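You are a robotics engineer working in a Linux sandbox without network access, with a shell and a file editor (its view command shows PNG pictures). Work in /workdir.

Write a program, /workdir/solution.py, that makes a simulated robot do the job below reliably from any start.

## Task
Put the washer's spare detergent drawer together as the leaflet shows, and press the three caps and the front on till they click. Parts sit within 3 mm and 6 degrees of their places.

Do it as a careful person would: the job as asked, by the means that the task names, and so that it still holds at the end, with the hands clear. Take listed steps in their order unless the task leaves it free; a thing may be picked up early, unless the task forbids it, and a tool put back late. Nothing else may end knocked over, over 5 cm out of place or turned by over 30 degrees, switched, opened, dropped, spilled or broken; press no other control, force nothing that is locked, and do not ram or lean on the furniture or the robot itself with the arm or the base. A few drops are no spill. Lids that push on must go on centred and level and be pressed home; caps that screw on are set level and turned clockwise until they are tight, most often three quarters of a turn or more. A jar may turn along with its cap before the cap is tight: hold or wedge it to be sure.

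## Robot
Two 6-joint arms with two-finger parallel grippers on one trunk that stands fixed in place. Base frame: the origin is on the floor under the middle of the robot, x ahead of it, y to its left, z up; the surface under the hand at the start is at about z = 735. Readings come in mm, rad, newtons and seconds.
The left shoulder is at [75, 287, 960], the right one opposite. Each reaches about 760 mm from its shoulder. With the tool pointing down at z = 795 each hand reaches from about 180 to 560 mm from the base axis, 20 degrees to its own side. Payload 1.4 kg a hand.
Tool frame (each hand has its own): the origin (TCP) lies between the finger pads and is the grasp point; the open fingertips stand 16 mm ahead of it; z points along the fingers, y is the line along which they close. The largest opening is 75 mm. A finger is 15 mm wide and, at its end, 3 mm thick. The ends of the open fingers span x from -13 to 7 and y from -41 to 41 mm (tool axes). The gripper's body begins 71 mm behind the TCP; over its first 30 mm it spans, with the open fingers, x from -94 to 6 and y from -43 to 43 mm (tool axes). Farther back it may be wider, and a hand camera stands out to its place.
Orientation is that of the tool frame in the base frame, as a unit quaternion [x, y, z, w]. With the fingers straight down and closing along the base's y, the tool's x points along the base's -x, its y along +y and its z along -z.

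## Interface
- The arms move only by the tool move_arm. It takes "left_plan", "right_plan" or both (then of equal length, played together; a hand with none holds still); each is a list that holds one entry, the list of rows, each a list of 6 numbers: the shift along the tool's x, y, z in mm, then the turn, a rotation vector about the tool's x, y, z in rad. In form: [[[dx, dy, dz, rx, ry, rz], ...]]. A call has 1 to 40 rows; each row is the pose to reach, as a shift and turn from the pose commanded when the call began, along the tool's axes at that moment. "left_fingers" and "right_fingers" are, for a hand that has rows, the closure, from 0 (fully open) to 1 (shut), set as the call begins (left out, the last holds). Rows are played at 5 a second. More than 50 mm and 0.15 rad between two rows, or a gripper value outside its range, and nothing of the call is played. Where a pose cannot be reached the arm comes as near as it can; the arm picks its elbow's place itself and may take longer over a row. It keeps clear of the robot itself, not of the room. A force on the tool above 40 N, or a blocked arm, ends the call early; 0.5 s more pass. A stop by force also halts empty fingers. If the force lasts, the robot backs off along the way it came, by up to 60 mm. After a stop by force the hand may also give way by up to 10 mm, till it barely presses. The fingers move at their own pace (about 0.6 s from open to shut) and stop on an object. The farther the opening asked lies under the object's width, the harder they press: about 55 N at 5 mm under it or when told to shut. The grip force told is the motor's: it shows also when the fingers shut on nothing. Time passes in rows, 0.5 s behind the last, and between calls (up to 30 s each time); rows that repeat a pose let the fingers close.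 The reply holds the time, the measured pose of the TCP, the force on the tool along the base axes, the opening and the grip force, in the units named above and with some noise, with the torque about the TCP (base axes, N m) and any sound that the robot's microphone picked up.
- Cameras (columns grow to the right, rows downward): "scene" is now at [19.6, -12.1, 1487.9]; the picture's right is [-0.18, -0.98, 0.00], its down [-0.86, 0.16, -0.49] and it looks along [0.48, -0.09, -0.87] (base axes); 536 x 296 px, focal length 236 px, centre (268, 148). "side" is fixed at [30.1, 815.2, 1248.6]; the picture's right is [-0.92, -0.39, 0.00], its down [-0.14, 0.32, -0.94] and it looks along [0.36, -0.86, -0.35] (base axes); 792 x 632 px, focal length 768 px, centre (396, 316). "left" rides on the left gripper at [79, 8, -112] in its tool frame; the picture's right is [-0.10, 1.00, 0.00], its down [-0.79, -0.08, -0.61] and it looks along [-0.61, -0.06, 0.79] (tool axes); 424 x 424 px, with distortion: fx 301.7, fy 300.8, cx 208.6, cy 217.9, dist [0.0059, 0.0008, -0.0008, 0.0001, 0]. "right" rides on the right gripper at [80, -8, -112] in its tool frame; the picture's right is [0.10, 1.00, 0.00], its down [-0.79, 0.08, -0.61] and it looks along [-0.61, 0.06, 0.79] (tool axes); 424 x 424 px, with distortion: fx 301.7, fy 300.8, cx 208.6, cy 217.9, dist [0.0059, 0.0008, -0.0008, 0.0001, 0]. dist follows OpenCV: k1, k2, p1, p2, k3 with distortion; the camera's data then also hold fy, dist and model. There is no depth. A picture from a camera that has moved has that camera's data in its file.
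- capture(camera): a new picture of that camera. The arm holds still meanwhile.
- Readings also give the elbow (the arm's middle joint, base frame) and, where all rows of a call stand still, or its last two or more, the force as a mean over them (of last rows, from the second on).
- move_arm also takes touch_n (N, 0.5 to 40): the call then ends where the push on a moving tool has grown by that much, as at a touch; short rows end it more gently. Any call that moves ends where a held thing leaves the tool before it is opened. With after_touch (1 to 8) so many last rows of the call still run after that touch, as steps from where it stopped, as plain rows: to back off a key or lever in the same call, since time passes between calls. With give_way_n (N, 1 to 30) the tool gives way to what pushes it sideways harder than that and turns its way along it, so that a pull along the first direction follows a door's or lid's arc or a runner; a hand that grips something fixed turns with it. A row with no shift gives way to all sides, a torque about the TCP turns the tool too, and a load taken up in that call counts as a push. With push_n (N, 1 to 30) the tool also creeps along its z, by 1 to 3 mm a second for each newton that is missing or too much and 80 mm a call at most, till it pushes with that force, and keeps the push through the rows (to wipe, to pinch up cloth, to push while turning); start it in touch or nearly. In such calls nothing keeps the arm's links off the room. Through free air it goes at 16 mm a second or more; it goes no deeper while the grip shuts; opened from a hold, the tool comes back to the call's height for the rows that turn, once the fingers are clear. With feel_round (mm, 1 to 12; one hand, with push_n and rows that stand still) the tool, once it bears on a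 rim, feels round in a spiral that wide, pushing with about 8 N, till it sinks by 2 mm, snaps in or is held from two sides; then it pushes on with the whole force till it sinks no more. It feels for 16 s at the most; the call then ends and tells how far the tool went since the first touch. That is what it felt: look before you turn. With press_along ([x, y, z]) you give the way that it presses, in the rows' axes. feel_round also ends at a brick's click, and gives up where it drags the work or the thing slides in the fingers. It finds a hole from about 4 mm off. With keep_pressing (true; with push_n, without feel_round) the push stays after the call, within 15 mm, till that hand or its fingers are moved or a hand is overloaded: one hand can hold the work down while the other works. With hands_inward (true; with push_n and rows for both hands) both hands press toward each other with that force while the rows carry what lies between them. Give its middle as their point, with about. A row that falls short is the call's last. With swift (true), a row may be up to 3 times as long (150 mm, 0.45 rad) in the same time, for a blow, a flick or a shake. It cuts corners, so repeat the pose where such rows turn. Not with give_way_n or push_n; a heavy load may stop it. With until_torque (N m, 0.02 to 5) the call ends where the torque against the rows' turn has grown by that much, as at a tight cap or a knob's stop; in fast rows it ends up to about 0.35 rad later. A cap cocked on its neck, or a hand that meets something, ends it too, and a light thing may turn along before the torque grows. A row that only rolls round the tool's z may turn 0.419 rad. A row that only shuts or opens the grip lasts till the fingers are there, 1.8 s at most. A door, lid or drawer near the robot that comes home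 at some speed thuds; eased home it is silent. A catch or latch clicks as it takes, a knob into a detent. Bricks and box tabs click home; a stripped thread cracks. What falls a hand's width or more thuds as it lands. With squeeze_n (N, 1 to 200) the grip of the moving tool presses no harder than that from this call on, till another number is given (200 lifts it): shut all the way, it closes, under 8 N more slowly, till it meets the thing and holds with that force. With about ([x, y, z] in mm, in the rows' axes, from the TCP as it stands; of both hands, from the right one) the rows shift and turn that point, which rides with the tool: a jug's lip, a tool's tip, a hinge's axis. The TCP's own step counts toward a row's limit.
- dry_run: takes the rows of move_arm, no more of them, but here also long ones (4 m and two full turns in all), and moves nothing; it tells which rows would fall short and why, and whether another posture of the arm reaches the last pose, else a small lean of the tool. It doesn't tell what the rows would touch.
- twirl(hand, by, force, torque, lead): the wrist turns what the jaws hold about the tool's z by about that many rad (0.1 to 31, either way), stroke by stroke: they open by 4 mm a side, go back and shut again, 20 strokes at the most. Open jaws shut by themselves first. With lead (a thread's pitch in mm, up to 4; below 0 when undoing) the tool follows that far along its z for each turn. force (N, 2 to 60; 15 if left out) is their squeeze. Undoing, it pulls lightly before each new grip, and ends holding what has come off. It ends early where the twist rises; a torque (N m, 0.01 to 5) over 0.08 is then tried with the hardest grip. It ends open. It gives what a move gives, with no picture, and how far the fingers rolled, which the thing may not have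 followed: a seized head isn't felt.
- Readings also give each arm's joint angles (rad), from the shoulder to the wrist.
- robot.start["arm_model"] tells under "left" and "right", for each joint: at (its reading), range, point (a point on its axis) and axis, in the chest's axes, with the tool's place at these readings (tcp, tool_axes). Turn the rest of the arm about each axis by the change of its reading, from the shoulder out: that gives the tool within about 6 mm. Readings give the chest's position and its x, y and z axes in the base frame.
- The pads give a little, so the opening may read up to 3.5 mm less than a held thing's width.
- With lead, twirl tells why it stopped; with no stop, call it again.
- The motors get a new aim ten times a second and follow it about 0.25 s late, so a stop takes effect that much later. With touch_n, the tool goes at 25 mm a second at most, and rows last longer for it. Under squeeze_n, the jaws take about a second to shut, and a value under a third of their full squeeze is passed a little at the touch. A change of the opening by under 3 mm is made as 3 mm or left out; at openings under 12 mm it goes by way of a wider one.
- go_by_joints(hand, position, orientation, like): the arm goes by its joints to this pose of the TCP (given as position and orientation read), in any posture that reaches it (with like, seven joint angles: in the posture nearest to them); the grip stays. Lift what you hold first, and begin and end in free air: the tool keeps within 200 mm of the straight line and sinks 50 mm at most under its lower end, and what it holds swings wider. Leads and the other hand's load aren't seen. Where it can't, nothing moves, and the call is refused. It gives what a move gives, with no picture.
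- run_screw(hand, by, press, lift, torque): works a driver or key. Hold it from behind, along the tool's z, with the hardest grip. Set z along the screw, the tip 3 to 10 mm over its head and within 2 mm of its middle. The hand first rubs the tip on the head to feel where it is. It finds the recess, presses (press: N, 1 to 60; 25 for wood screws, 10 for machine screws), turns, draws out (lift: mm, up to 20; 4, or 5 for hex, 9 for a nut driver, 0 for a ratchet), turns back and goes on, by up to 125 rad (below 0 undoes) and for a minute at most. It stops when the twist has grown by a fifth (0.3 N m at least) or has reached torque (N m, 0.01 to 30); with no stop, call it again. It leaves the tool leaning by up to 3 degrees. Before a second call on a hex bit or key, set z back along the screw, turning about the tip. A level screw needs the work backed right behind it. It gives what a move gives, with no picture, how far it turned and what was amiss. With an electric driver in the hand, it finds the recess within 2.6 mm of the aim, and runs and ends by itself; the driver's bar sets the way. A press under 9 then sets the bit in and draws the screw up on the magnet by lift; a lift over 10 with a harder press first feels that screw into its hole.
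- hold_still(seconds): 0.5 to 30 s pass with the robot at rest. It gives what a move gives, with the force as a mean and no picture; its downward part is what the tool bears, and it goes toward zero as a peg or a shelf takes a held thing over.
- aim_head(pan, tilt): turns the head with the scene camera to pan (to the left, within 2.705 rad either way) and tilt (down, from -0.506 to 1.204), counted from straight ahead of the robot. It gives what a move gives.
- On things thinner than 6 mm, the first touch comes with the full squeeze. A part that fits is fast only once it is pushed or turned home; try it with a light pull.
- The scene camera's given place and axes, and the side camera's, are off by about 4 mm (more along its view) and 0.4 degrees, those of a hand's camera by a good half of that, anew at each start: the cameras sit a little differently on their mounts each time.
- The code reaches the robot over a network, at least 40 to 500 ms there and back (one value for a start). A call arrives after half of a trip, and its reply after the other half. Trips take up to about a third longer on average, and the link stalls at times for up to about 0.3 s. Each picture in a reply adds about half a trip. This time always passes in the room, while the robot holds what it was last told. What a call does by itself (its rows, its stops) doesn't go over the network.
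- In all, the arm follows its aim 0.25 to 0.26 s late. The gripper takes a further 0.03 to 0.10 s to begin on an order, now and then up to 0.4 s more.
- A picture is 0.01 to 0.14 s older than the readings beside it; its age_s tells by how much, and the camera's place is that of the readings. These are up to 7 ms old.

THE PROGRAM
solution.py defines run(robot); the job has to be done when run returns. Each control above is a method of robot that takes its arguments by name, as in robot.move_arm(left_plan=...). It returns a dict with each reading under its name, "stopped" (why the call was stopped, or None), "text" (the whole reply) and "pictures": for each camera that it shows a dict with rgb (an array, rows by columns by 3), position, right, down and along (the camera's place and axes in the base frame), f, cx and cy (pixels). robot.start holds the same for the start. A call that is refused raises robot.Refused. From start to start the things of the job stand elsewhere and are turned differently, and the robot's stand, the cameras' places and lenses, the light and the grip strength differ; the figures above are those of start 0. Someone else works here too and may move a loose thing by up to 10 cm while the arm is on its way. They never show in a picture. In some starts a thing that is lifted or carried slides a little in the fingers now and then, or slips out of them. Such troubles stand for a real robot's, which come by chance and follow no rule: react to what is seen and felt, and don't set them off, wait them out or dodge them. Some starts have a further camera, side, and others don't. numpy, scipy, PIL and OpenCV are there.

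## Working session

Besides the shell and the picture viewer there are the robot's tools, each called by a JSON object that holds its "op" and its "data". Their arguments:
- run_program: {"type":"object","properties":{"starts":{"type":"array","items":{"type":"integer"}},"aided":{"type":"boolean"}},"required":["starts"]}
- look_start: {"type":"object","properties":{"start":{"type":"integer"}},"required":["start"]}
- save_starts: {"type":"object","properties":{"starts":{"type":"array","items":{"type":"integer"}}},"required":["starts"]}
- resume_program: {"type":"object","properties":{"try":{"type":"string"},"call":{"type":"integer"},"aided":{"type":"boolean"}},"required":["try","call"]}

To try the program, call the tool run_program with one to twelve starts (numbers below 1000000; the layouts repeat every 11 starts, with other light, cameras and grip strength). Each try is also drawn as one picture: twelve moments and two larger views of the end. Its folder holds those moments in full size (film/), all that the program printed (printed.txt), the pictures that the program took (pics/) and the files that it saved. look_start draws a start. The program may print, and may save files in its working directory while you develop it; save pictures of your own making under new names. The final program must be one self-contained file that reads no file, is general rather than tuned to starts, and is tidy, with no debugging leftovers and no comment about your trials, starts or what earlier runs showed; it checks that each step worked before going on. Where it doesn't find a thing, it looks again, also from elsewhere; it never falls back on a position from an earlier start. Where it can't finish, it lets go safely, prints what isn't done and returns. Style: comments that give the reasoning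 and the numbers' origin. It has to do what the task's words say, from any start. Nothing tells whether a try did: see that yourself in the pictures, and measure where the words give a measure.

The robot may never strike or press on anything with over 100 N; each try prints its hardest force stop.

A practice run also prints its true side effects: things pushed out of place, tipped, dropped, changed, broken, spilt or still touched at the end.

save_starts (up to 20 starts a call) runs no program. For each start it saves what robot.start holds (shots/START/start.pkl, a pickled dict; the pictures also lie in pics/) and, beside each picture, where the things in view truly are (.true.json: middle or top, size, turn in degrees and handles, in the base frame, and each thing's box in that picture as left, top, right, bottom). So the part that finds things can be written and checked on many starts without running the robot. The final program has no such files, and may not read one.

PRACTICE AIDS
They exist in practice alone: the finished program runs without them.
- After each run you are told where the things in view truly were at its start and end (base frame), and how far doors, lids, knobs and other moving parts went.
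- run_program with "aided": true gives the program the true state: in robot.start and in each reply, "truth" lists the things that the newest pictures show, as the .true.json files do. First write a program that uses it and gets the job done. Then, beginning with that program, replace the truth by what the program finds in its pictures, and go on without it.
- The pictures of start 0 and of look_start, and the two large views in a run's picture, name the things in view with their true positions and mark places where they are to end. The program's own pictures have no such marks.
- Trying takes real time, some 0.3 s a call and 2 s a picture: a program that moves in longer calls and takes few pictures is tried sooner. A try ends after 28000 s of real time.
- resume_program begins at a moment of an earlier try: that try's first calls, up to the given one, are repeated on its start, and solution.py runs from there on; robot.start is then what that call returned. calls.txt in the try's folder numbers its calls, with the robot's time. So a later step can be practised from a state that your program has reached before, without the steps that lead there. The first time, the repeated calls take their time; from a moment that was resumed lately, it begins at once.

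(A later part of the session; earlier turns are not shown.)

```bash
cd /workdir && cat src/60_things.py src/70_plan.py
```

```text
# ------------------------------------------------------------------ things

TABLE_TOP, BOARD_TOP = 735., 744.
STANDS = (275, -65), (335, -65)             # where the dividers' stands are fixed on the board
PEGS = (275, 25), (335, 25), (-305, 30)     # and the pegs for the caps


def grips(middle, half, closing, width, opening, depth, cost=0., turns=range(-180, 180, 15), heading=-Z):
    """Grips on a face with this middle and half size, `width` thick along `closing`.

    The fingers point along `heading`, turned about `closing` by each of `turns` (degrees),
    and their tips reach `depth` past the face's border.
    """
    for angle, y in itertools.product(turns, (closing, -closing)):
        z = turn(closing * angle * DEG) @ heading
        border = np.min(np.divide(half, np.abs(z) + 1e-9))
        tool = frame(np.transpose([np.cross(y, z), y, z]), middle - z * (border - depth + FINGER[0, 0]))
        yield Grip(tool, width, opening, cost)


Grip = namedtuple('Grip', 'tool width opening cost')
LEANS = range(-45, 46, 15)


def shell_grips():
    """Walls near the middle are pinched; the outer one serves once the pockets are filled."""
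    walls = ((-6, .5, 25), Y, 0), ((-43.5, 30, 25), X, 1), ((31.5, 30, 25), X, 1), ((-12, -61, 25), Y, 3)
    return [grip for place, across, cost in walls for grip in grips(place, 10, across, 3, 22, 20, cost, LEANS)]


def insert_grips():
    """Across its 56 mm it goes into the shell; a wall is pinched only to fetch it nearer."""
    middle, half = (0, 0, 22.9), (35.2, 28, 22.9)
    return [*grips(middle, half, Y, 56, 75, 16), *grips(middle, half, X, 70.4, 75, 16, 6),
            *grips((33.8, 0, 35), 10.7, X, 2.8, 20, 19, 1, LEANS), *grips((0, 26.6, 35), 10.7, Y, 2.8, 18, 19, 1, LEANS)]


def cap_grips():
    """By its head; by its tube or its two ends to fetch one that lies awkwardly."""
    return [*grips((0, 0, 40.2), 1.6, Y, 23.6, 42, 9.6, 0, [*range(-135, 136, 15), -50, 50]),
            *grips((0, 0, 12), 8.75, Y, 17.5, 34, 14, 2, [*range(-135, -44, 15), *range(45, 136, 15)]),
            *grips((0, 0, 20.9), 11.8, Z, 41.8, 62, 15, 2, [0], X)]


def divider_grips():
    """By the tab's faces; by its edges only if the divider has fallen flat."""
    return [*grips((0, 0, 44), 12, X, 2.7, 22, 19, 0, LEANS), *grips((0, 0, 46), 1, Y, 29.4, 48, 2, 6, LEANS)]


def front_grips():
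    """From above it is held at y = -30, where the inner finger ends over the open channel."""
    found = [*grips((0, -30, 46), 6.7, X, 26.6, 54, 10, 0, (-30, -15, 0, 15, 30))]
    for side in (-1, 1):
        found += grips((0, side * 60, 42), 11, X, 26.6, 54, 22, 1, [-side * a for a in (15, 30, 45, 60, 75)])
        found += grips((6, side * 25, 26.4), 7.3, Z, 52.7, 75, 17, 1, range(-60, 61, 15), -X)
    return found


# A seat leaves under 1 mm of play a side, and the arm is sure only to 2 mm. So a part is tipped
# and held off to one side (`clear`) till its lowest `corner` is past the rim; then it is led back
# till it bears on the rim's side, which lines it up. Its last edge is `lead` mm above that corner.
Hook = namedtuple('Hook', 'corner tip clear lead')


def hooks(corners, degrees, clear):
    """Hooks that tip a part toward each of these corners; `clear` counts toward the corner too."""
    ways = [unit(np.sign(np.round(corner, 3))) for corner in corners]
    return [Hook(np.array(corner, float), degrees * DEG * np.cross(Z, way), clear * way, 0)
            for corner, way in zip(corners, ways)]


def upward(direction):
    return align(direction, Z) if direction[2] > -1 else rx(np.pi)


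class Thing(Node):
    """A part. `ups` are those of its own directions that can point up when it rests: it is
    laid out on one of the first `usual` and set down on one of the first `steady` of them.
    `fold` counts the turns about its z that leave it the same."""

    def __init__(self, belief, name, solids, colour, ups=(Z,), usual=1, steady=1, fold=1, grips=(), spacing=3.):
        super().__init__(belief)
        self.steady = steady
        self.weight = 0.        # N
        self.name, self.colour, self.solids = name, colour, solids
        self.shape = self.figure = Shape(solids, spacing)       # its figure takes in the parts that sit in it
        self.rests = [upward(up) for up in ups]
        # A part that has fallen may lean on anything, as high up as the shell's rim.
        tumbles = [upward(unit(up)) for up in np.transpose(grid(*[(-1., 0, 1)] * 3))
                   if up.any() and (fold == 1 or tuple(up[:2]) >= (0, 0)) and (fold < 3 or up[1] == 0)]
        self.ways = [(rests, 0, False) for rests in (self.rests[:usual], self.rests[usual:]) if rests]
        self.ways += [(tumbles, lift, True) for lift in (0, 18, 35) if name != 'shell']
        self.symmetries = frame(rz(np.arange(fold) * 2 * np.pi / fold))
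        self.grips = [grip for grip in grips if self.takes(grip)]
        self.failures = np.zeros(len(self.grips))
        self.known = False      # whether it has been found
        self.sharp = False      # whether a hand camera has seen how it lies
        self.snaps = False      # whether it has yet to snap in
        self.done = False
        self.host = self.seat = self.entry = self.hooks = self.crown = None
        self.in_shell = frame()

    def belongs(self, host, seat, entry, hooks, crown, snaps=False):
        """Its place in `host` when it is home, how far above that it meets the host's rim,
        how it gets past that, and the spot on it that is pressed."""
        self.host, self.seat, self.entry, self.hooks = host, shift(*seat), entry, hooks
        self.crown, self.snaps = np.array(crown, float), snaps
        self.in_shell = host.in_shell @ self.seat

    def offset(self):
        """How far it is from home (mm) and how far it is turned from it (degrees)."""
        poses = inverse(self.seat) @ self.seen_from(self.host)[0] @ self.symmetries
        return min(to_step(poses), key=lambda step: norm(step[3:])) / spreads(1, 1)

    def sit(self, height, doubt):
        """Takes it to be in its seat, about this high; the seat's play is all that it can be off."""
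        self.put(self.host, self.seat @ shift(z=height), spreads((0.5, 0.5, doubt), 0.6))

    @property
    def entered(self):
        """Whether it is on its way into its seat, so that pressing will bring it home."""
        offset = self.offset()
        return self.known and norm(offset[:2]) < 3.5 and -4 < offset[2] < self.entry - 3 and norm(offset[3:5]) < 8

    def takes(self, grip):
        """Whether the fingers stay clear of the part's other walls, open and nearly shut."""
        return not any(self.shape.holds(carry(grip.tool @ shift(x, 0, z), finger_shape(width).point)).any()
                       for width in (grip.width + 2, grip.opening) for x, z in ((0, 0), (-2, 2), (2, 2)))

    def resting(self, rest, x, y, level, yaw):
        """Poses in which the thing rests with its middle over (x, y)."""
        origin = -rest @ self.shape.middle * (1, 1, 0) - Z * (self.shape.corners @ rest[2]).min()
        return frame(rz(yaw), np.stack(np.broadcast_arrays(x, y, level), -1)) @ frame(rest, origin)

    @property
    def centre(self):
        return carry(self.pose, self.shape.middle[None])[0]


@lru_cache
def finger_shape(width):
    return Shape(finger_solids(width), 2., creases=False)


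class Scene:
    """Where the things are, as far as the cameras have shown."""

    def __init__(self, robot):
        self.robot = robot
        self.belief = belief = Belief()
        self.arms = [Arm(robot, side, belief) for side in ('left', 'right')]
        self.head = Node(belief, Node(belief), frame(), spreads((3, 3, 5), 0.4))
        colours = {'green': GREEN, 'yellow': YELLOW, 'blue': BLUE}
        lying = np.array([np.cos(4.5 * DEG), 0, np.sin(4.5 * DEG)])     # a cap's head props it up
        self.board = Thing(belief, 'board', BOARD, WOOD, spacing=10)
        self.shell = Thing(belief, 'shell', shell_solids(), WHITE, grips=shell_grips(), spacing=4)
        self.front = Thing(belief, 'front', front_solids(), WHITE, (Z, X, Y, -Y, -X, -Z), 2, 4, 1, front_grips())
        self.inserts = [Thing(belief, name + ' insert', insert_solids(colour), colour, (Z, X, Y, -Z), 1, 3, 2,
                              insert_grips()) for name, colour in colours.items()]
        self.caps = [Thing(belief, name + ' cap', cap_solids(colour), colour, (Z, lying, -Z), 2, 2, 24, cap_grips(), 2)
                     for name, colour in colours.items()]
        self.dividers = [Thing(belief, name + ' divider', DIVIDER, GREY, (X,), 1, 1, 2, divider_grips(), 2)
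                         for name in ('first', 'second')]
        for divider, x in zip(self.dividers, SLOTS):
            divider.belongs(self.shell, (x, -30.25, FLOOR), 32, hooks([28.4 * Y, -28.4 * Y], 8, -2), (0, 0, 55.9))
        for insert, cap in zip(self.inserts, self.caps):
            insert.belongs(self.shell, (POCKETS[insert.colour], 30.75, 3.35), 31.65,
                           hooks(box(-35.2, 35.2, -28, 28, 0, 0)[::2], 8, -3.2), (0, 0, 38.8))
            cap.belongs(insert, (0, 0, 18), 20.8, hooks(5.3 * rz(np.arange(8) * 45 * DEG) @ X, 12, 2), (0, 0, 41.8), True)
        # The 4 mm slot between the front's plate and tongue is 7 mm behind its middle. The plate
        # reaches 19.5 mm lower than the tongue, so the front needs no tipping.
        self.front.belongs(self.shell, (125.5, 0, 2), 13.5, [Hook(-5 * X, 0 * X, 2.5 * X, 19.5)], (-7.5, 0, 52.7), True)
        self.shell.weight, self.front.weight = 2.6, 0.9
        self.stands = [Thing(belief, 'stand', STAND, WOOD) for _ in STANDS]
        self.pegs = [Thing(belief, 'peg', PEG, WOOD) for _ in PEGS]
        # In this order each thing can be told from what is left unexplained by those before it.
        self.parts = [self.shell, *self.inserts, self.front, *self.caps, *self.dividers]
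        self.things = [self.board, *self.stands, *self.pegs, *self.parts]
        self.top = self.room = None     # maps over PLAN
        self.site = frame()             # where the drawer is put together

    def take_stock(self):
        """Fits of the shell go astray by a wall's thickness once parts hide it, so those that are
        home become part of its figure."""
        solids = [(carry(part.in_shell, corners), colour) for part in self.parts[1:] if part.done
                  for corners, colour in part.solids]
        self.shell.figure = Shape(self.shell.solids + solids, 4)

    # Taking pictures

    def photograph(self, arm):
        view = View(self.robot.capture(camera=arm.side)['pictures'][arm.side], arm.camera)
        view.free[305:] = 0     # the gripper's body
        for corners, _ in finger_solids(arm.width):
            view.free &= 1 - view.silhouette(corners, inverse(arm.camera.local))
        view.free = cv2.erode(view.free, np.ones((7, 7), np.uint8))
        return view

    def calibrate(self, arm):
        """Finds how the camera sits on the hand from the outline of the open fingers."""
        view = View(self.robot.capture(camera=arm.side)['pictures'][arm.side], arm.camera)
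        view.free[255:] = 0
        guess = inverse(arm.camera.local)
        fingers, spread = finger_shape(FULL_WIDTH), np.diag(spreads(2.5, 0.2) ** 2)
        starts = view.slide(fingers, [guess], 18)[:1]
        pose, share, _ = view.fit(fingers, starts[0][1], guess, spread, reaches=(8, 6, 4, 3, 2, 2))
        if share > 0.5:
            arm.camera.put(arm, inverse(pose), spreads(0.5, 0.2))
        return share > 0.5

    def overview(self, pan=0., tilt=0.95):
        self.robot.aim_head(pan=pan, tilt=tilt)
        picture = self.robot.capture(camera='scene')['pictures']['scene']
        self.head.parent.local = camera_pose(picture)
        return View(picture, self.head)

    # Finding things in them

    def company(self, view, thing, pose):
        """The things that may hide this one at `pose`, as (shape, pose in the camera's frame)."""
        into, company = inverse(view.camera.pose), []
        here = unit(carry(into @ pose, thing.figure.middle[None])[0])
        for other in self.things[1:]:
            there = carry(into, other.centre[None])[0]
            near = norm(np.cross(here, there)) < norm(thing.figure.half) + norm(other.shape.half) + 30
            if other.known and other is not thing and near and not (other.done and thing is self.shell):
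                company.append((other.shape, into @ other.pose))
        return company

    def best_fit(self, view, thing, trials, others, colours=None):
        """Fits from each (start, guess, spread); gives the best as (score, pose, information)."""
        best = -np.inf, None, None
        for start, guess, spread in trials:
            pose, share, information = view.fit(thing.figure, start, guess, spread, others, (6, 4, 3, 2, 2))
            step = to_step(inverse(guess) @ pose)
            score = (share * view.agreement(thing.figure, pose, others, colours)
                     - 0.003 * step @ np.linalg.solve(spread, step))
            if score > best[0]:
                best = score, pose, information
        return best

    def fit_near(self, view, thing, guess, spread, others):
        """The best fit among the poses that this forecast allows."""
        pixel = norm(guess[:3, 3]) / view.focal[0]
        reach = int(np.clip(3 * np.sqrt(spread.diagonal()[:3].max()) / pixel, 4, 60))
        starts = guess @ to_pose(SAMPLES[:4 + min(reach, 20)] @ np.linalg.cholesky(spread).T)
        starts = [guess] + [pose for _, pose in view.slide(thing.figure, starts, reach, others)[:3]]
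        return self.best_fit(view, thing, [(start, guess, spread) for start in starts], others)

    def follow(self, view, thing, least=0.35):
        """Looks for a thing where it is believed to be, and learns from it. None if out of sight."""
        guess, slope = thing.seen_from(view.camera)
        others = self.company(view, thing, thing.pose)
        if not view.faces(thing.figure, guess, others)[2]:
            return None
        # Any fit may be off by 0.15 pixels and, as sizes aren't exact, 0.2 % in distance.
        middle = carry(guess, thing.figure.middle[None])[0]
        pixel, ray = norm(middle) / view.focal[0], middle @ guess[:3, :3]
        spread = slope @ self.belief.covariance @ slope.T + block_diag(
            EYE * (0.15 * pixel) ** 2 + np.outer(ray, ray) * 0.002 ** 2, EYE * (0.05 * DEG) ** 2)
        score, pose, information = self.fit_near(view, thing, guess, spread, others)
        FOLLOWED(self, view, thing, score, guess, pose)  # DEV
        # It may have slid in the fingers or been nudged; that is believed if it fits clearly better.
        held = isinstance(thing.parent, Arm)
        if view.camera is not self.head and (held or score < 0.55) and not (thing.done and thing.host):
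            astray = spreads((5, 0.2, 5), (0.3, 10, 0.3)) if held else self.doubt(thing, 6, 5)
            wider = spread + thing.noise(astray)
            fit = self.fit_near(view, thing, guess, wider, others)
< truncated lines 271-385 >
...able(self, view):
        """Notes how far inside the table's top each place is; the top is the outline of the
        largest patch of its colour."""
        bare = self.from_above(view, view.colours[TABLE], TABLE_TOP) > 0.5
        _, patches, sizes, _ = cv2.connectedComponentsWithStats(bare.astype(np.uint8))
        cells = np.argwhere(patches == 1 + sizes[1:, cv2.CC_STAT_AREA].argmax())[:, ::-1]
        top = cv2.fillConvexPoly(np.zeros(PLAN_SIZE, np.uint8), cv2.convexHull(cells), 1)
        # Beyond x = 700 nothing is in reach, and there the leaflet's pictures would mislead.
        top = cv2.erode(top, np.ones((3, 3))) * (PLAN[:, 0] < 700).reshape(PLAN_SIZE)
        self.top = cv2.distanceTransform(top, cv2.DIST_L2, 5) * CELL

    def map_obstacles(self, view):
        """Notes how far each place is from anything that is neither bare table nor a known thing."""
        into = inverse(view.camera.pose)
        known = sum(view.silhouette(t.shape.corners, into @ t.pose) for t in self.things if t.known)
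        # The table looks green where it is in deep shadow.
        harmless = view.colours[TABLE] + view.colours[GREEN] + cv2.dilate(known, np.ones((5, 5)))
        foreign = (self.from_above(view, harmless, TABLE_TOP) < 0.5).astype(np.uint8)
        # Nearer than x = 225 the picture shows the floor and the plate that carries the arms.
        foreign *= (PLAN[:, 0] > 225).reshape(PLAN_SIZE)
        foreign = cv2.morphologyEx(foreign, cv2.MORPH_OPEN, np.ones((5, 5)))
        self.room = cv2.distanceTransform(1 - foreign, cv2.DIST_L2, 5) * CELL

    def settled(self, thing, pose, rests=None, lift=0.):
        """The resting pose that comes nearest to this one."""
        pose = pose @ thing.symmetries
        rest, pose = max(itertools.product(thing.rests if rests is None else rests, pose),
                         key=lambda pair: pair[0][2] @ pair[1][2, :3] - 1e-6 * norm(pair[1] - pose[0]))
        x, y, _ = carry(pose, thing.shape.middle[None])[0]
        level = TABLE_TOP if thing is self.board else self.level(x, y) + lift
        spin = pose[:3, :3] @ rest.T
        return thing.resting(rest, x, y, level, np.arctan2(spin[1, 0] - spin[0, 1], spin[0, 0] + spin[1, 1]))


CELL = 5.
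PLAN = np.transpose(grid(np.arange(100, 900, CELL), np.arange(-900, 900, CELL)))    # the table, from above
PLAN_SIZE = 160, 360
SAMPLES = np.random.default_rng(0).normal(size=(24, 6)) * np.sign(np.arange(24))[:, None]


# ---------------------------------------------------------------- planning

HOVER = 45.         # how far a hand stands off before it grips, and lifts after
HOP = 12.           # the cost of one more pick and place, against that of awkward grips
ROOMY = 150.        # a gap beyond which more room is of no use
Hop = namedtuple('Hop', 'cost arm grip number symmetry end last')


@lru_cache
def hand_balls(width):
    """The hand as balls (x, y, z, radius); farther from the tips they have more margin."""
    balls = [(x, y, -86, 23) for x, y in zip(*grid((-79, -44, -9), (-45, -15, 15, 45)))]
    balls += [(-44, 0, -120, 40), (-44, 0, -166, 48), (40, 0, -105, 23), (80, 0, -111, 32)]     # wrist, camera
    for z in (14.5, 9, 2, -6, -15, -25, -36, -48, -60):
        least, thick = (np.interp(-z, -FINGER[:, 0], FINGER[:, k]) for k in (1, 2))
        for x in np.linspace(least + thick / 2, 5.5 - thick / 2, 2 + int((5.5 - least) / (8 + thick))):
            balls += [(x, side * (width + thick) / 2, z, thick / 2 + (30 - z) / 18) for side in (-1, 1)]
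    return np.array(balls)


def load_balls(thing, pose=frame()):
    """A thing's bounding box as a lattice of small balls."""
    spans = [np.linspace(-half, half, 2 + int(half / 10)) for half in thing.shape.half]
    return np.insert(carry(pose, thing.shape.middle + np.transpose(grid(*spans))), 3, 0, axis=1)


def lookup(chart, points):
    """A map over PLAN at these points."""
    cells = np.clip((points[..., :2] - PLAN[0]) / CELL + 0.5, 0, np.subtract(PLAN_SIZE, 1)).astype(int)
    return chart[cells[..., 0], cells[..., 1]]


def box_distance(points, half):
    beyond = np.abs(points) - half
    return norm(np.maximum(beyond, 0), axis=-1) + np.minimum(beyond.max(-1), 0)


def trunk_distance(points):
    """The plate that carries the arms ends at x = 135, z = 895; the robot keeps 3 cm off it."""
    return norm(np.maximum(points[..., ::2] - (135, 895), 0), axis=-1) - 30


def gaps(scene, poses, balls, ignore=(), hollow=False):
    """The least distance from these balls, at each pose, to anything. Ignoring the board
    ignores the table as well. Things count as solid boxes unless `hollow` is set."""
    things = [(inverse(t.pose), t.shape) for t in scene.things if t.known and t not in ignore]
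    span = norm(balls[:, :3], axis=1).max() + ROOMY
    found = [np.zeros(0)]
    for first in range(0, len(poses), 500):
        some = poses[first:first + 500]
        points = carry(some, balls[:, :3])
        x, z = points[..., 0], points[..., 2]
        # Laundry lies up to 11 cm high and the leaflet stands 30 cm high behind the board.
        gap = np.hypot(lookup(scene.room, points), np.maximum(z - np.where(x > 650, 1050, 845), 0))
        gap = np.minimum(gap, trunk_distance(points))
        if scene.board not in ignore:
            gap = np.minimum(gap, z - TABLE_TOP)
        for into, shape in things:
            near = norm(carry(into, some[:, :3, 3]) - shape.middle, axis=1) < span + norm(shape.half)
            local = carry(into, points[near])
            distance = box_distance(local - shape.middle, shape.half)
            if hollow:
                close = distance - balls[:, 3] < 6
                distance[close] = np.min([box_distance(local[close] - middle, half) for middle, half in shape.boxes], 0)
            gap[near] = np.minimum(gap[near], distance)
        found.append(np.minimum((gap - balls[:, 3]).min(1), ROOMY))
    return np.concatenate(found)


def route(scene, arm, goal, width):
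    """Joint angles on the way to `goal`, drawn up and in no farther than is needed."""
    balls = hand_balls(round(width))
    if arm.held:
        balls = np.vstack([balls, load_balls(arm.held, arm.held.local)])
    ways = []
    for lift in (0, 0.15, 0.3, 0.5, 0.75, 1):
        raised = [q + lift * (HIGH - q) * (0, 1, 1, 1, 1, 0) for q in (arm.q, goal)]
        way = densify([arm.q, *raised, goal])
        poses = arm.true_pose(way)
        gap = gaps(scene, poses, balls, [arm.held])
        # Under way the arm strays by up to 2 cm; near the ends it is slow and strays less.
        allowed = [gap[end] - 4 + 0.25 * norm(poses[:, :3, 3] - poses[end, :3, 3], axis=1) for end in (0, -1)]
        ways.append(((gap - np.minimum(np.minimum(*allowed), 30)).min(), way))
        if ways[-1][0] >= 0:
            break
    return max(ways, key=lambda entry: entry[0])[1]


def reach_costs(arm, tools):
    """What these tool poses cost an arm: leaning is imprecise, and so is a joint near its end."""
    slack = np.min([arm.slack(arm.solve(pose))
                    for pose in (tools, tools @ shift(z=-HOVER), shift(z=HOVER) @ tools)], 0) / DEG
    lean = np.arccos(np.clip(-tools[..., 2, 2], -1, 1)) / DEG
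    # Farther than 20 cm over to the other side, the forearm nears the other arm's base.
    own_side = tools[..., 1, 3] * np.sign(arm.base[1]) > -200
    bulk = hand_balls(0)[:16]
    clear = (trunk_distance(carry(tools @ shift(z=-HOVER), bulk[:, :3])) > bulk[:, 3]).all(-1)
    return np.where((slack > 3) & own_side & clear, (lean / 25) ** 2 + np.maximum(15 - slack, 0) / 4, np.inf)


def grip_costs(scene, part, poses, ignore, seating=False):
    """The cost of each grip by (pose, arm, grip), and the number of the symmetry that gives it."""
    costs = np.full((len(poses), 2, len(part.grips), len(part.symmetries)), np.inf)
    for number, grip in enumerate(part.grips):
        tools = poses[:, None] @ part.symmetries @ grip.tool
        lean = np.arccos(np.clip(-tools[..., 2, 2], -1, 1)) / DEG
        upright = lean < 56
        if not upright.any():
            continue
        tools, lean = tools[upright], lean[upright]
        cost = np.array([reach_costs(arm, tools) for arm in scene.arms])
        reached = np.isfinite(cost).any(0)
        gap = gaps(scene, tools[reached], hand_balls(grip.width + 8 if seating else grip.opening), ignore, len(poses) == 1)
        cost[:, reached] += np.where(gap > 0, np.maximum(6 - gap, 0), np.inf)
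        # A part goes into its seat best with its plain grip and the fingers straight down.
        cost += 20 * grip.cost + lean / 2 if seating else grip.cost
        for side in 0, 1:
            costs[:, side, number][upright] = cost[side]
    return costs.min(-1), costs.argmin(-1)


def spare_places(scene, part, rests):
    """Resting poses at the roomiest spots within easy reach: to the left, middle and right."""
    x, y = grid(np.arange(260, 501, 20.), np.arange(-460, 461, 20.))
    spots = frame(place=np.c_[x, y, scene.level(x, y) + 15])
    size = norm(np.sort(part.shape.half)[1:])
    room = gaps(scene, spots, np.zeros((1, 4)), (part, scene.board))
    if part is not scene.shell:
        room = np.minimum(room, box_distance(carry(inverse(scene.site), spots[:, :3, 3]), (150, 75, 99)))
    level = (np.abs(scene.inside_board(x, y)) > size + 5) & (lookup(scene.top, spots[:, :3, 3]) > size + 15)
    # Both arms work best about 30 cm from their bases.
    merit = np.where(level & (room > size + 15), room - 0.3 * np.abs(np.hypot(x - 60, np.abs(y) - 300) - 300), -np.inf)
    places = []
    for zone in (y > 100, np.abs(y) <= 100, y < -100):
        for _ in range(2):
            best = np.where(zone, merit, -np.inf).argmax()
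            if zone[best] and np.isfinite(merit[best]):
                zone = zone & (np.hypot(x - x[best], y - y[best]) > 70)
                places += [part.resting(rest, x[best], y[best], scene.level(x[best], y[best]), yaw * DEG)
                           for rest in rests for yaw in range(0, 360, 30)
                           if abs(rest[2, 2]) < 0.9 or yaw < 360 / len(part.symmetries)]
    return np.reshape(places, (-1, 4, 4))


def resting_place(scene, arm):
    """The best place to set down what an arm holds, with the grip that it has."""
    part = arm.held
    places = spare_places(scene, part, [EYE, *part.rests[:part.steady]])[:, None] @ part.symmetries
    tools = places.reshape(-1, 4, 4) @ inverse(part.local)
    costs = reach_costs(arm, tools) + np.maximum(6 - gaps(scene, tools, hand_balls(round(arm.width)), [part]), 0)
    return tools[costs.argmin()] @ part.local


def plan(scene, part, goals, prices=0., host=None, ignore=()):
    """The first hop of the cheapest chain of picks and places that takes a part to one of
    `goals`; these are its seat if `host` is given."""
    ignore = (part, *ignore)
    start, symmetry = (table[0] for table in grip_costs(scene, part, part.pose[None], ignore))
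    for side, arm in enumerate(scene.arms):
        # A hand that is already there is left there, unless another grip is clearly better.
        tools = part.pose @ part.symmetries[symmetry[side]] @ [grip.tool for grip in part.grips]
        start[side] += 6 * part.failures + 1.5 * np.minimum(norm(arm.solve(tools) - arm.q, axis=1) / (45 * DEG), 1)
    costs, turns = grip_costs(scene, part, goals, (*ignore, scene.shell, host) if host else ignore, bool(host))
    ends, values = goals, np.zeros(len(goals)) + prices
    if (start + (costs + values[:, None, None]).min(0)).min() > HOP and np.isfinite(start).any():
        places = spare_places(scene, part, part.rests[:part.steady])
        more = grip_costs(scene, part, places, ignore)
        ends, costs, turns = (np.concatenate(pair) for pair in zip((goals, costs, turns), (places, *more)))
        values = np.r_[values, np.full(len(places), np.inf)]
        for _ in range(3):
            onward = (costs + values[:, None, None]).min(0)
            values[len(goals):] = HOP + (more[0] + onward).min((1, 2))
    total = start + costs + values[:, None, None]
    end, side, grip = np.unravel_index(total.argmin(), total.shape)
    return Hop(total.min(), scene.arms[side], part.grips[grip], grip, part.symmetries[symmetry[side, grip]],
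               ends[end] @ part.symmetries[turns[end, side, grip]], end < len(goals))


def shell_sites(scene):
    """Level places for the drawer that lie lengthwise between the arms, with what each costs,
    and for each the loose parts that are in the way."""
    x, y, yaw = grid(np.arange(260, 421, 10.), np.arange(-60, 61, 20.), np.r_[-120:-59:10, 60:121:10] * DEG)
    poses = frame(rz(yaw), np.c_[x, y, scene.level(x, y)])
    outline = load_balls(scene.shell)
    outline = np.vstack([outline, outline[outline[:, 0] > 110] + (25, 0, 0, 0)])     # with the front on
    points = carry(poses, outline[outline[:, 2] < 1, :3])
    inside = scene.inside_board(points[..., 0], points[..., 1])
    level = ((inside.min(1) > 3) | (inside.max(1) < -8)) & (lookup(scene.top, points).min(1) > 5)
    prices = (np.abs(x - 300) / 20 + np.abs(y) / 20 + np.abs(np.cos(yaw)) * 4)[level]
    poses = poses[level]
    fixed = gaps(scene, poses, outline, (scene.board, *scene.parts))
    loose = scene.parts[1:-2]
    near = np.transpose([gaps(scene, poses, outline, [t for t in scene.things if t is not part]) for part in loose])
    crowding = near < np.minimum(fixed, 25)[:, None]
    prices += np.maximum(30 - fixed, 0) + 2 * HOP * crowding.sum(1)
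    order = np.array([i for i in np.argsort(prices) if fixed[i] > 8][:80], int)
    poses, prices, crowding = poses[order], prices[order], crowding[order]
    for part in (*scene.dividers, *scene.inserts, scene.front):
        # A divider can't stand on the table, so its first grip has to serve for its slot too.
        start = grip_costs(scene, part, part.pose[None], (part, scene.shell))[0]
        start = np.minimum(start, 200 if part in scene.dividers else HOP)
        seating = grip_costs(scene, part, poses @ part.seat, scene.parts, True)[0]
        prices += np.minimum((start + seating).min((1, 2)), 200)
    order = np.argsort(prices)
    return poses[order], prices[order], [list(itertools.compress(loose, row)) for row in crowding[order]]


def vantages(scene, point, distance, width=FULL_WIDTH, leans=(0, 15, 30, 45), ignore=()):
    """Ways to point a hand at a place from this far off, as (cost, arm, joint angles)."""
    found = []
    roll, lean = grid(np.arange(0, 360, 30) * DEG, np.array(leans) * DEG)
    for arm in scene.arms:
        bearing = np.arctan2(*(point - arm.base)[1::-1])
        tools = frame(rz(bearing) @ ry(-lean) @ DOWN @ rz(roll), point) @ shift(z=-distance)
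        q = arm.solve(tools)
        fit = (arm.slack(q) > 5 * DEG) & (gaps(scene, tools, hand_balls(width), ignore) > 10)
        costs = (lean / (25 * DEG)) ** 2 + np.maximum(15 - arm.slack(q) / DEG, 0) / 4
        found += [(cost, arm, angles) for cost, angles in zip(costs[fit], q[fit])]
    return sorted(found, key=lambda entry: entry[0])
```

```bash
cd /workdir && cat src/10_geom.py src/20_shape.py src/25_parts.py; cat dev/header.py dev/build.py
```

```text
import itertools
from collections import namedtuple
from functools import cached_property, lru_cache, partial

import cv2
import numpy as np
from numpy.lib.stride_tricks import sliding_window_view
from scipy.linalg import block_diag
from scipy.spatial import ConvexHull
from scipy.spatial.transform import Rotation

cv2.setNumThreads(1)

# ---------------------------------------------------------------- geometry
# Poses are 4 x 4 matrices in mm; all helpers take stacks of them as well.

DEG = np.pi / 180
X, Y, Z = EYE = np.eye(3)
DOWN = np.diag([-1., 1., -1.])      # tool axes with the fingers straight down
norm = np.linalg.norm


def turn(v):
    """Rotation matrices of rotation vectors (Rodrigues' formula)."""
    v = np.asarray(v, float)
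    a = norm(v, axis=-1)[..., None, None] / np.pi
    k = np.zeros(v.shape + (3,))
    k[..., (2, 0, 1), (1, 2, 0)] = v
    k[..., (1, 2, 0), (2, 0, 1)] = -v
    return EYE + np.sinc(a) * k + 0.5 * np.sinc(a / 2) ** 2 * k @ k


def rx(angle):
    return turn(np.multiply.outer(angle, EYE[0]))


def ry(angle):
    return turn(np.multiply.outer(angle, EYE[1]))


def rz(angle):
    return turn(np.multiply.outer(angle, EYE[2]))


def frame(axes=EYE, place=(0, 0, 0)):
    pose = np.zeros(np.broadcast_shapes(np.shape(axes)[:-2], np.shape(place)[:-1]) + (4, 4))
    pose[..., :3, :3], pose[..., :3, 3], pose[..., 3, 3] = axes, place, 1
    return pose


def shift(x=0., y=0., z=0.):
    return frame(place=(x, y, z))


def inverse(pose):
    axes = np.swapaxes(pose[..., :3, :3], -1, -2)
    return frame(axes, -(axes @ pose[..., :3, 3:])[..., 0])


def carry(pose, points):
    """Points (n x 3) given in `pose`, expressed in its parent."""
    return points @ np.swapaxes(pose[..., :3, :3], -1, -2) + pose[..., None, :3, 3]


def to_pose(step):
    """Pose of a six-vector: shift, then rotation vector."""
    step = np.asarray(step, float)
    return frame(turn(step[..., 3:]), step[..., :3])


def to_step(pose):
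    spin = Rotation.from_matrix(pose[..., :3, :3].reshape(-1, 3, 3)).as_rotvec()
    return np.concatenate([pose[..., :3, 3], spin.reshape(pose.shape[:-2] + (3,))], -1)


def adjoint(pose):
    """Maps a small step in `pose` to the same motion as a step in its parent."""
    out = np.kron(np.eye(2), pose[:3, :3])
    out[:3, 3:] = np.cross(pose[:3, 3], pose[:3, :3].T).T
    return out


def between(a, b, share):
    """Poses on the straight way from a to b."""
    return a @ to_pose(np.multiply.outer(share, to_step(inverse(a) @ b)))


def unit(v):
    return v / np.maximum(norm(v, axis=-1, keepdims=True), 1e-9)


def align(a, b):
    """The smallest rotation that turns direction a into direction b."""
    axis = np.cross(a, b)
    return turn(unit(axis) * np.arctan2(norm(axis), np.dot(a, b)))


def grid(*axes):
    """All combinations of the given values, one array for each axis."""
    return [a.ravel() for a in np.meshgrid(*axes, indexing='ij')]


# ------------------------------------------------------------------ shapes

COLOURS = TABLE, WOOD, WHITE, GREY, GREEN, YELLOW, BLUE = range(7)


def box(x0, x1, y0, y1, z0, z1):
    return np.transpose(grid((x0, x1), (y0, y1), (z0, z1))).astype(float)


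def drum(radius, z0, z1):
    """An upright cylinder as a prism of 24 sides, true to 0.4 % of its radius."""
    angle, z = grid(np.arange(24) * 15 * DEG, (z0, z1))
    return np.c_[1.004 * radius * np.c_[np.cos(angle), np.sin(angle)], z]


def chamfered(x0, x1, y0, y1, z0, z1, c):
    """A box with its edges cut off at 45 degrees, to stand for a rounded one."""
    return np.vstack([box(*np.add((x0, x1, y0, y1, z0, z1), np.kron(c * (1 - axis), (1, -1))))
                      for axis in EYE])


class Shape:
    """A union of convex solids, given as (corners, colour), with points on its edges."""

    def __init__(self, solids, spacing=3., creases=True):
        planes, marks = [], []
        for corners, _ in solids:
            hull = ConvexHull(corners)
            planes.append(np.unique(hull.equations.round(6), axis=0))
            for face, k in itertools.product(range(len(hull.simplices)), range(3)):
                other = hull.neighbors[face, k]
                n1, n2 = hull.equations[[face, other], :3]
                a, b = corners[np.delete(hull.simplices[face], k)]
                if other > face and n1 @ n2 < 0.9999 and norm(b - a) > 1:
                    count = max(1, round(norm(b - a) / spacing))
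                    marks += [(a + (i + 0.5) / count * (b - a), (b - a) / count, n1, n2)
                              for i in range(count)]
        self.colours = np.array([colour for _, colour in solids])
        self.planes = np.vstack(planes).astype(np.float32)
        self.first = np.cumsum([0] + [len(p) for p in planes[:-1]])
        self.boxes = [((c.max(0) + c.min(0)) / 2, np.ptp(c, axis=0) / 2) for c, _ in solids]
        corners = np.vstack([c for c, _ in solids])
        self.corners = corners[ConvexHull(corners).vertices]
        self.middle = (corners.max(0) + corners.min(0)) / 2
        self.half = np.ptp(corners, axis=0) / 2
        # An edge shows only where both of its faces lie open to the air.
        point, step, n1, n2 = np.swapaxes(marks, 0, 1)
        cosine = (n1 * n2).sum(1, keepdims=True)
        bare = ~(self.holds(point + 0.1 * (n1 + unit(cosine * n1 - n2)))
                 | self.holds(point + 0.1 * (n2 + unit(cosine * n2 - n1))))
        self.point, self.step, self.n1, self.n2 = point[bare], step[bare], n1[bare], n2[bare]
        self.sharp = (cosine[bare, 0] < 0.5) & creases

    def holds(self, points):
        depth = points @ self.planes[:, :3].T + self.planes[:, 3]
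        return (np.maximum.reduceat(depth, self.first, axis=1) < 0).any(1)

    def hit(self, eye, rays):
        """Where each ray (of length 1) first enters a solid, and that solid's colour."""
        slope = rays.astype(np.float32) @ self.planes[:, :3].T + np.float32(1e-12)
        way = -(self.planes @ np.append(eye, 1).astype(np.float32)) / slope
        enter = np.maximum.reduceat(np.where(slope < 0, way, -np.inf), self.first, axis=1)
        leave = np.minimum.reduceat(np.where(slope > 0, way, np.inf), self.first, axis=1)
        enter[(leave < enter + 0.2) | (leave < 0)] = np.inf
        return enter.min(1), self.colours[enter.argmin(1)]

    def outline(self, eye):
        """Numbers of the edge points in sight, and which of them lie on a rim, where one of the
        two faces is turned away. A round side shows only there."""
        rays = self.point - eye
        # A flat face seen at under 5 degrees mirrors what is behind it, and its far edges vanish.
        least = np.sin(5 * DEG) * self.sharp
        a, b = ((unit(rays) * normal).sum(1) < -least for normal in (self.n1, self.n2))
        seen = np.nonzero(np.where(self.sharp, a | b, a != b))[0]
        seen = seen[self.hit(eye, unit(rays[seen]))[0] > norm(rays[seen], axis=1) - 1]
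        return seen, (a != b)[seen]


# The parts' sizes were measured by fitting these solids to hand-camera pictures.
# Each has its origin in the middle of its underside.

POCKETS = {GREEN: -81., YELLOW: -6., BLUE: 69.}     # x in the shell, told by the floor labels
SLOTS = -54.2, 30.
FLOOR = 3.


def shell_solids():
    walls = [(-120, 120, -62.5, 62.5, 0, FLOOR), (-119, 108, -1, 2, 1, 35)]
    walls += [(-120, 120, y, y + 3, 0, 35) for y in (-62.5, 59.5)]
    walls += [(x, x + 3, -62.5, 62.5, 0, 35) for x in (-120, 117)]
    walls += [(x, x + 3, 1, 61, 1, 35) for x in (-45, 30, 105)]
    walls += [(x + side * 2.4, x + side * 4.4, y, y + 4.6, 1, 31.6)
              for x in SLOTS for side in (-1, 1) for y in (-60.5, -4.6)]
    labels = [(box(x - 30, x + 30, 8.75, 52.75, 1, 3.35), colour) for colour, x in POCKETS.items()]
    return [(box(*wall), WHITE) for wall in walls] + labels


def insert_solids(colour):
    solids = [box(-35.2, 35.2, -28, 28, 0, 3), drum(10, 1, 5.5), drum(4.5, 1, 38.8)]
    solids += [box(-35.2, 35.2, side * 25.2, side * 28, 0, 45.7) for side in (-1, 1)]
    solids += [box(side * 32.4, side * 35.2, -28, 28, 0, 45.7) for side in (-1, 1)]
    return [(solid, colour) for solid in solids]


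def cap_solids(colour):
    return [(drum(8.75, 0, 39), colour), (drum(11.8, 38.5, 41.8), colour)]


def front_solids():
    """A plate with a bridge, a tongue that hangs from it and two cheeks; a stripe and the handle."""
    body = [(-3.8, 13.3, -71.8, 71.8, 0, 52.7), (-13.3, 13.3, -71.8, 71.8, 33, 52.7),
            (-13.3, -9.3, -52.4, 52.4, 19.5, 35)]
    body += [(-13.3, 13.3, side * 64.2, side * 71.8, 0, 52.7) for side in (-1, 1)]
    return [(box(*part), WHITE) for part in body] + [
        (box(-4.1, 5.5, -60.3, 60.3, 52, 53), GREY), (chamfered(9, 20.7, -45, 45, 29.2, 38.8, 2), GREY)]


DIVIDER = [(box(-1.35, 1.35, -28.4, 28.4, 0, 31.7), GREY), (box(-1.35, 1.35, -14.7, 14.7, 1, 55.9), GREY)]
STAND = [(box(*part), WOOD) for side in (-1, 1) for part in (
    (side * 2.4, side * 7, -34.1, 34.1, 0, 11.5), (-7, 7, side * 29.3, side * 34.1, 0, 11.5))]
BOARD = [(box(-380, 380, -117.5, 117.5, 0, 9), WOOD)]
PEG = [(drum(4.5, 0, 12), WOOD)]

# ---- development hooks (not in the final program)
import pickle, time, os, traceback
np.set_printoptions(suppress=True, linewidth=220, precision=2)
class DEV: n = 0; clock = 0.; calls = 0; truth = None; file = None; save = True; scene = None; t0 = time.time()
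def LOG(*a):
    if DEV.file is None: DEV.file = open('log.txt' if DEV.save else '/dev/stdout', 'a')
    print('%3d %4.0f' % (DEV.calls, DEV.clock), *a, file=DEV.file, flush=True)
def REPLY(arm):
    r = arm.reply
    odd = [l for l in r['text'].split('\n') if l and not l.startswith(('clock', 'left_', 'right_', 'chest', 'head ', 'truth', 'stops so', 'left joints', 'right joints')) and 'stops so' not in l]
    if odd: LOG('      TEXT', ' | '.join(odd)[:200])
def FOLLOWED(sc, view, thing, score, guess, pose):
    if pose is None: LOG('      follow', thing.name, 'none'); return
    m = thing.shape.middle[None]
    LOG('      follow', thing.name, '%.2f' % score, 'jump %.1f %.1f' % (norm(carry(guess, m) - carry(pose, m)), norm(to_step(inverse(guess) @ pose)[3:]) / DEG))
def paint(sc, view, k=2):
    im = cv2.resize(view.image.clip(0, 255).astype(np.uint8)[..., ::-1], None, fx=k, fy=k, interpolation=cv2.INTER_CUBIC)
    for t in sc.things:
        if not t.known: continue
        P, l, px, n, _ = view.edges(t.shape, inverse(view.camera.pose) @ t.pose, sc.company(view, t, t.pose))
        for p in px: cv2.circle(im, tuple(np.round(((p + 0.5) * k - 0.5) * 16).astype(int)), 9, (0, 0, 255) if t.colour != WOOD else (255, 0, 255), -1, cv2.LINE_AA, 4)
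    return im
def SEEN(sc, view):
    DEV.scene, DEV.view = sc, view
    if DEV.save: cv2.imwrite('v%03d.jpg' % DEV.calls, paint(sc, view)[:620], [1, 80])
def SNAP(sc, arm, things):
    if not DEV.save: return
    M = sc.belief.members; nodes = M + [sc.head.parent]
    ix = lambda n: None if n is None else [m is n for m in M].index(True)
    st = []
    for m in M:
        d = {k: v for k, v in vars(m).items() if k in ('local', 'known', 'sharp', 'done', 'snaps', 'error', 'heading', 'trim', 'held_width', 'failures')}
        if isinstance(m, Arm): d['reply'] = {k: v for k, v in m.reply.items() if k not in ('pictures', 'truth', 'text')}; d['held'] = ix(m.held)
        else: d['parent'] = ix(m.parent)
        st.append(d)
    with open('snap.pkl', 'ab') as f: pickle.dump((DEV.calls, arm.side, [ix(t) for t in things], st, sc.belief.covariance, sc.top.astype(np.float16), sc.room.astype(np.float16), sc.site), f)
class Recorder:
    def __init__(s, robot):
        s.robot, s.Refused, s.start = robot, robot.Refused, robot.start
        s.f = open('rec.pkl', 'wb'); s.dump('start', {}, robot.start)
    def dump(s, name, args, r):
        r = dict(r)
        if r.get('pictures'): r['pictures'] = {k: {**p, 'rgb': cv2.imencode('.png', p['rgb'])[1]} for k, p in r['pictures'].items() if k != 'side'}
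        pickle.dump((name, args, r), s.f); s.f.flush()
    def __getattr__(s, name):
        def call(**args):
            try: r = getattr(s.robot, name)(**args)
            except s.Refused as e:
                s.dump(name, args, dict(refused=str(e))); LOG('REFUSED', name, e); raise
            DEV.calls += 1; DEV.clock = r.get('clock', DEV.clock); s.dump(name, args, r)
            return r
        return call
import glob,sys,re
final='final' in sys.argv
parts=[open(f).read() for f in sorted(glob.glob('/workdir/src/*.py'))]
if final:
    s=''.join(l for l in ''.join(parts).splitlines(True) if not l.rstrip().endswith('# DEV'))
else:
    s=parts[0]+open('/workdir/dev/header.py').read()+''.join(parts[1:])
    s+='''

real_run = run
def run(robot):
    try: real_run(Recorder(robot))
    except Exception: traceback.print_exc(); print(traceback.format_exc())
    LOG('END cpu %.0f real %.0f' % (time.process_time(), time.time() - DEV.t0))
'''
    for a in sys.argv[1:]: s+=open(a).read()
compile(s,'solution.py','exec'); open('/workdir/solution.py','w').write(s); print(len(s.splitlines()),'lines')
```

```bash
cd /workdir && sed -n 268,390p src/60_things.py; cat src/40_belief.py
```

```text
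            astray = spreads((5, 0.2, 5), (0.3, 10, 0.3)) if held else self.doubt(thing, 6, 5)
            wider = spread + thing.noise(astray)
            fit = self.fit_near(view, thing, guess, wider, others)
            if fit[0] > max(least, score + 0.05):
                thing.loosen(astray)
                spread, (score, pose, information) = wider, fit
                LOG('      ASTRAY'); FOLLOWED(self, view, thing, score, guess, pose)  # DEV
        if score > least:
            self.belief.learn(slope, spread, to_step(inverse(guess) @ pose), information)
        return bool(score > least)

    def expected(self, view, but=None):
        """The colour that each pixel would have with only the known things on the table."""
        into = inverse(view.camera.pose)
        colours = np.full(view.free.shape, TABLE)
        things = [t for t in self.things if t.known and t is not but]
        for thing in sorted(things, key=lambda t: (t is not self.board, t.centre[2])):
            pose = into @ thing.pose
            v, u = np.nonzero(view.silhouette(thing.shape.corners, pose))
            if len(u):
                step = 1 + int(np.sqrt(len(u) / 6000))
                cells, index = np.unique(u // step + 1j * (v // step), return_inverse=True)
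                rays = view.ray((np.c_[cells.real, cells.imag] + 0.5) * step - 0.5)
                way, colour = thing.shape.hit(inverse(pose)[:3, 3], rays @ pose[:3, :3])
                colours[v, u] = np.where(np.isfinite(way)[index], colour[index], colours[v, u])
        return colours

    def level(self, x, y):
        """The height of the table or board at these places."""
        if not self.board.known:
            return np.full(np.shape(x), TABLE_TOP)
        return np.where(self.inside_board(x, y) > 0, BOARD_TOP, TABLE_TOP)

    def inside_board(self, x, y):
        """How far places lie inside the board's outline."""
        flat = (np.stack([x, y], -1) - self.board.pose[:2, 3]) @ self.board.pose[:2, :2]
        return (self.board.shape.half[:2] - np.abs(flat)).min(-1)

    def from_above(self, view, image, height):
        """A picture's values at the cells of PLAN, taken at this height."""
        pixels = view.project(carry(inverse(view.camera.pose), np.c_[PLAN, np.ones(len(PLAN)) * height]))
        return (view.read(image, pixels) * view.shows(pixels)).reshape(PLAN_SIZE).astype(np.float32)

    def hunt(self, view, thing, ways, least=0.2, within=np.inf):
        """Searches a picture for a thing, up to `within` mm from where it was. `ways` lists
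        how it may lie, the likeliest first, as (rests, height over the table, whether it leans)."""
        colours = view.colours * (1 - 0.8 * np.moveaxis(ALIKE[self.expected(view, thing)], -1, 0))
        size = np.sqrt(np.prod(np.sort(thing.shape.half)[1:]))
        yaws = np.arange(-120, -59, 4) if thing is self.board else np.arange(0, 360, 15 if size < 80 else 7.5)
        best = least, None
        for rests, lift, tumbled in ways:
            # Seen from above, the thing is a patch of its colour and size that nothing else explains.
            height = self.level(*PLAN.T) + lift + thing.shape.half.min()
            patch = self.from_above(view, colours[thing.colour], height) * (self.top > 0)
            patch = blur(patch, 0.6 * size / CELL) - blur(patch, 1.5 * size / CELL)
            patch.flat[norm(PLAN - thing.centre[:2], axis=1) > within] = 0
            for _ in range(2 if tumbled else 4):
                if patch.max() < 0.01 or best[0] > 0.55:
                    break
                x, y = PLAN[patch.argmax()]
                patch.flat[norm(PLAN - (x, y), axis=1) < 1.3 * size] = 0
                poses = [thing.resting(rest, x, y, self.level(x, y) + lift, yaw * DEG) for rest in rests
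                         for yaw in yaws if abs(rest[2, 2]) < 0.9 or yaw < 360 / len(thing.symmetries)]
                found = self.try_poses(view, thing, poses, (rests, lift, tumbled), 0.7 * size + 12, colours)
                # An odd way of lying has to fit clearly better than a likelier one.
                if found[0] > best[0] + 0.03 * (best[1] is not None):
                    best = *found, tumbled
        LOG('      hunt', thing.name, round(best[0], 2), best[1] is not None, best[2:])  # DEV
        if best[1] is None:
            return False
        _, pose, tumbled = best
        thing.put(None, pose if tumbled else self.settled(thing, pose),
                  spreads(8, 12) if tumbled else self.doubt(thing, 8, 5))
        thing.known, thing.sharp = True, view.camera is not self.head
        self.follow(view, thing, 0.)
        return True

    def try_poses(self, view, thing, poses, way, reach, colours):
        """The best fit within `reach` mm of any of these resting poses, as (score, pose)."""
        camera, (rests, lift, tumbled) = view.camera.pose, way
        others = self.company(view, thing, poses[0])
        reach = int(reach * view.focal[0] / norm(poses[0][:3, 3] - camera[:3, 3]))
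        # Sliding ignores perspective, so the best poses are set down anew and slid again.
        for keep in 8, 6, 4:
            found = view.slide(thing.figure, inverse(camera) @ poses, reach, others, colours)
            poses = [self.settled(thing, camera @ pose, rests, lift) for _, pose in found[:keep * (1 + tumbled)]]
            poses, reach = np.reshape(poses, (-1, 4, 4)), reach // 2 + 2
        spread = self.doubt(thing, 30, 20) + (spreads(6, 10) if tumbled else spreads(2, 0.3))
        trials = [(pose, pose, thing.noise(spread, camera @ pose)) for pose in inverse(camera) @ poses]
        score, pose, _ = self.best_fit(view, thing, trials, others, colours)
        if pose is None:
            return 0., None
        # A piece of a shirt or of the leaflet has more of its colour all round it.
        outside = cv2.distanceTransform(1 - view.silhouette(thing.figure.corners, pose), cv2.DIST_L2, 3)
        return score * (1 - colours[thing.colour][(outside > 2) & (outside < 7)].mean()), camera @ pose

    def doubt(self, thing, across, yaw):
        """Spreads of a resting pose. Small things may be propped on the board's 9 mm edge."""
        height, tilt = (0.4, 0.15) if thing in (self.board, self.shell) else (4, 5)
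        return spreads((across, across, height), (tilt, tilt, yaw))

    def survey(self, view):
        """The first search: the table, the board with what is fixed on it, then the parts."""
        self.map_table(view)
        if not self.hunt(view, self.board, self.board.ways[:1]):
            return False
        for fixture, (x, y) in zip(self.stands + self.pegs, STANDS + PEGS):
            fixture.put(self.board, shift(x, y, BOARD_TOP - TABLE_TOP), spreads(2, 0.5))
            fixture.known = True
        for divider, stand in zip(self.dividers, self.stands):
            divider.put(stand, frame(), spreads(0.5, 0.7))
            divider.known = True
        for part in self.parts[:-2]:
            self.hunt(view, part, part.ways[:1])
        self.map_obstacles(view)
        return True

    def map_table(self, view):
        """Notes how far inside the table's top each place is; the top is the outline of the
        largest patch of its colour."""
        bare = self.from_above(view, view.colours[TABLE], TABLE_TOP) > 0.5
        _, patches, sizes, _ = cv2.connectedComponentsWithStats(bare.astype(np.uint8))
        cells = np.argwhere(patches == 1 + sizes[1:, cv2.CC_STAT_AREA].argmax())[:, ::-1]


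# ------------------------------------------------------------------ belief

def spreads(shifts, degrees):
    """Standard deviations of a pose, from mm and degrees."""
    return np.r_[np.ones(3) * shifts, np.ones(3) * degrees * DEG]


class Belief:
    """One Kalman filter over the errors of the arms and cameras and the poses of the things.

    The readings are off by up to 2 cm and 7 degrees and the fits leave under 1 mm, so
    everything is aimed by what the cameras see; the filter carries that from look to look.
    """

    def __init__(self):
        self.covariance = np.zeros((0, 0))
        self.members = []

    def enrol(self, member, spread):
        first = len(self.covariance)
        self.covariance = block_diag(self.covariance, np.diag(spread ** 2))
        self.members.append(member)
        return np.arange(first, first + len(spread))

    def loosen(self, entries, covariance, afresh=False):
        if afresh:
            self.covariance[entries] = self.covariance[:, entries] = 0
        self.covariance[np.ix_(entries, entries)] += covariance

    def learn(self, slope, spread, step, information):
        """Takes in a fit that moved a pose by `step` from its forecast (covariance `spread`)."""
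        gain = self.covariance @ slope.T @ np.linalg.inv(spread)
        left = np.linalg.inv(information + np.linalg.inv(spread))
        self.covariance -= gain @ (spread - left) @ gain.T
        self.covariance = (self.covariance + self.covariance.T) / 2
        for member in self.members:
            member.correct(gain[member.entries] @ step)


class Node:
    """A pose that rides on a parent: an arm, another node, or None for the room."""

    def __init__(self, belief, parent=None, local=frame(), spread=np.zeros(6)):
        self.belief, self.parent, self.local = belief, parent, local
        self.entries = belief.enrol(self, spread)

    @property
    def pose(self):
        return self.parent.pose @ self.local if self.parent else self.local

    def slope(self):
        """How a small step of this pose depends on the filter's entries."""
        own = np.eye(len(self.belief.covariance))[self.entries]
        return own + adjoint(inverse(self.local)) @ self.parent.slope() if self.parent else own

    def correct(self, step):
        self.local = self.local @ to_pose(step)

    def seen_from(self, other):
        """This pose in another's frame, and its slope."""
        if other is None:
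            return self.pose, self.slope()
        pose = inverse(other.pose) @ self.pose
        return pose, self.slope() - adjoint(inverse(pose)) @ other.slope()

    def attach(self, parent, symmetry=frame()):
        """Goes over to another parent, or to other axes of a symmetric thing, without moving."""
        pose, slope = self.seen_from(parent)
        change = np.eye(slope.shape[1])
        change[self.entries] = adjoint(inverse(symmetry)) @ slope
        self.belief.covariance = change @ self.belief.covariance @ change.T
        self.parent, self.local = parent, pose @ symmetry

    def noise(self, spread, local=None):
        """Covariance of this pose for spreads given along the parent's axes. What rides on an
        arm pivots about the TCP, anything else about its own origin."""
        local = self.local if local is None else local
        change = adjoint(inverse(local if isinstance(self.parent, Arm) else frame(local[:3, :3])))
        return change @ np.diag(spread ** 2) @ change.T

    def loosen(self, spread):
        self.belief.loosen(self.entries, self.noise(spread))

    def put(self, parent, local, spread):
        self.parent, self.local = parent, local
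        self.belief.loosen(self.entries, self.noise(spread), afresh=True)
```

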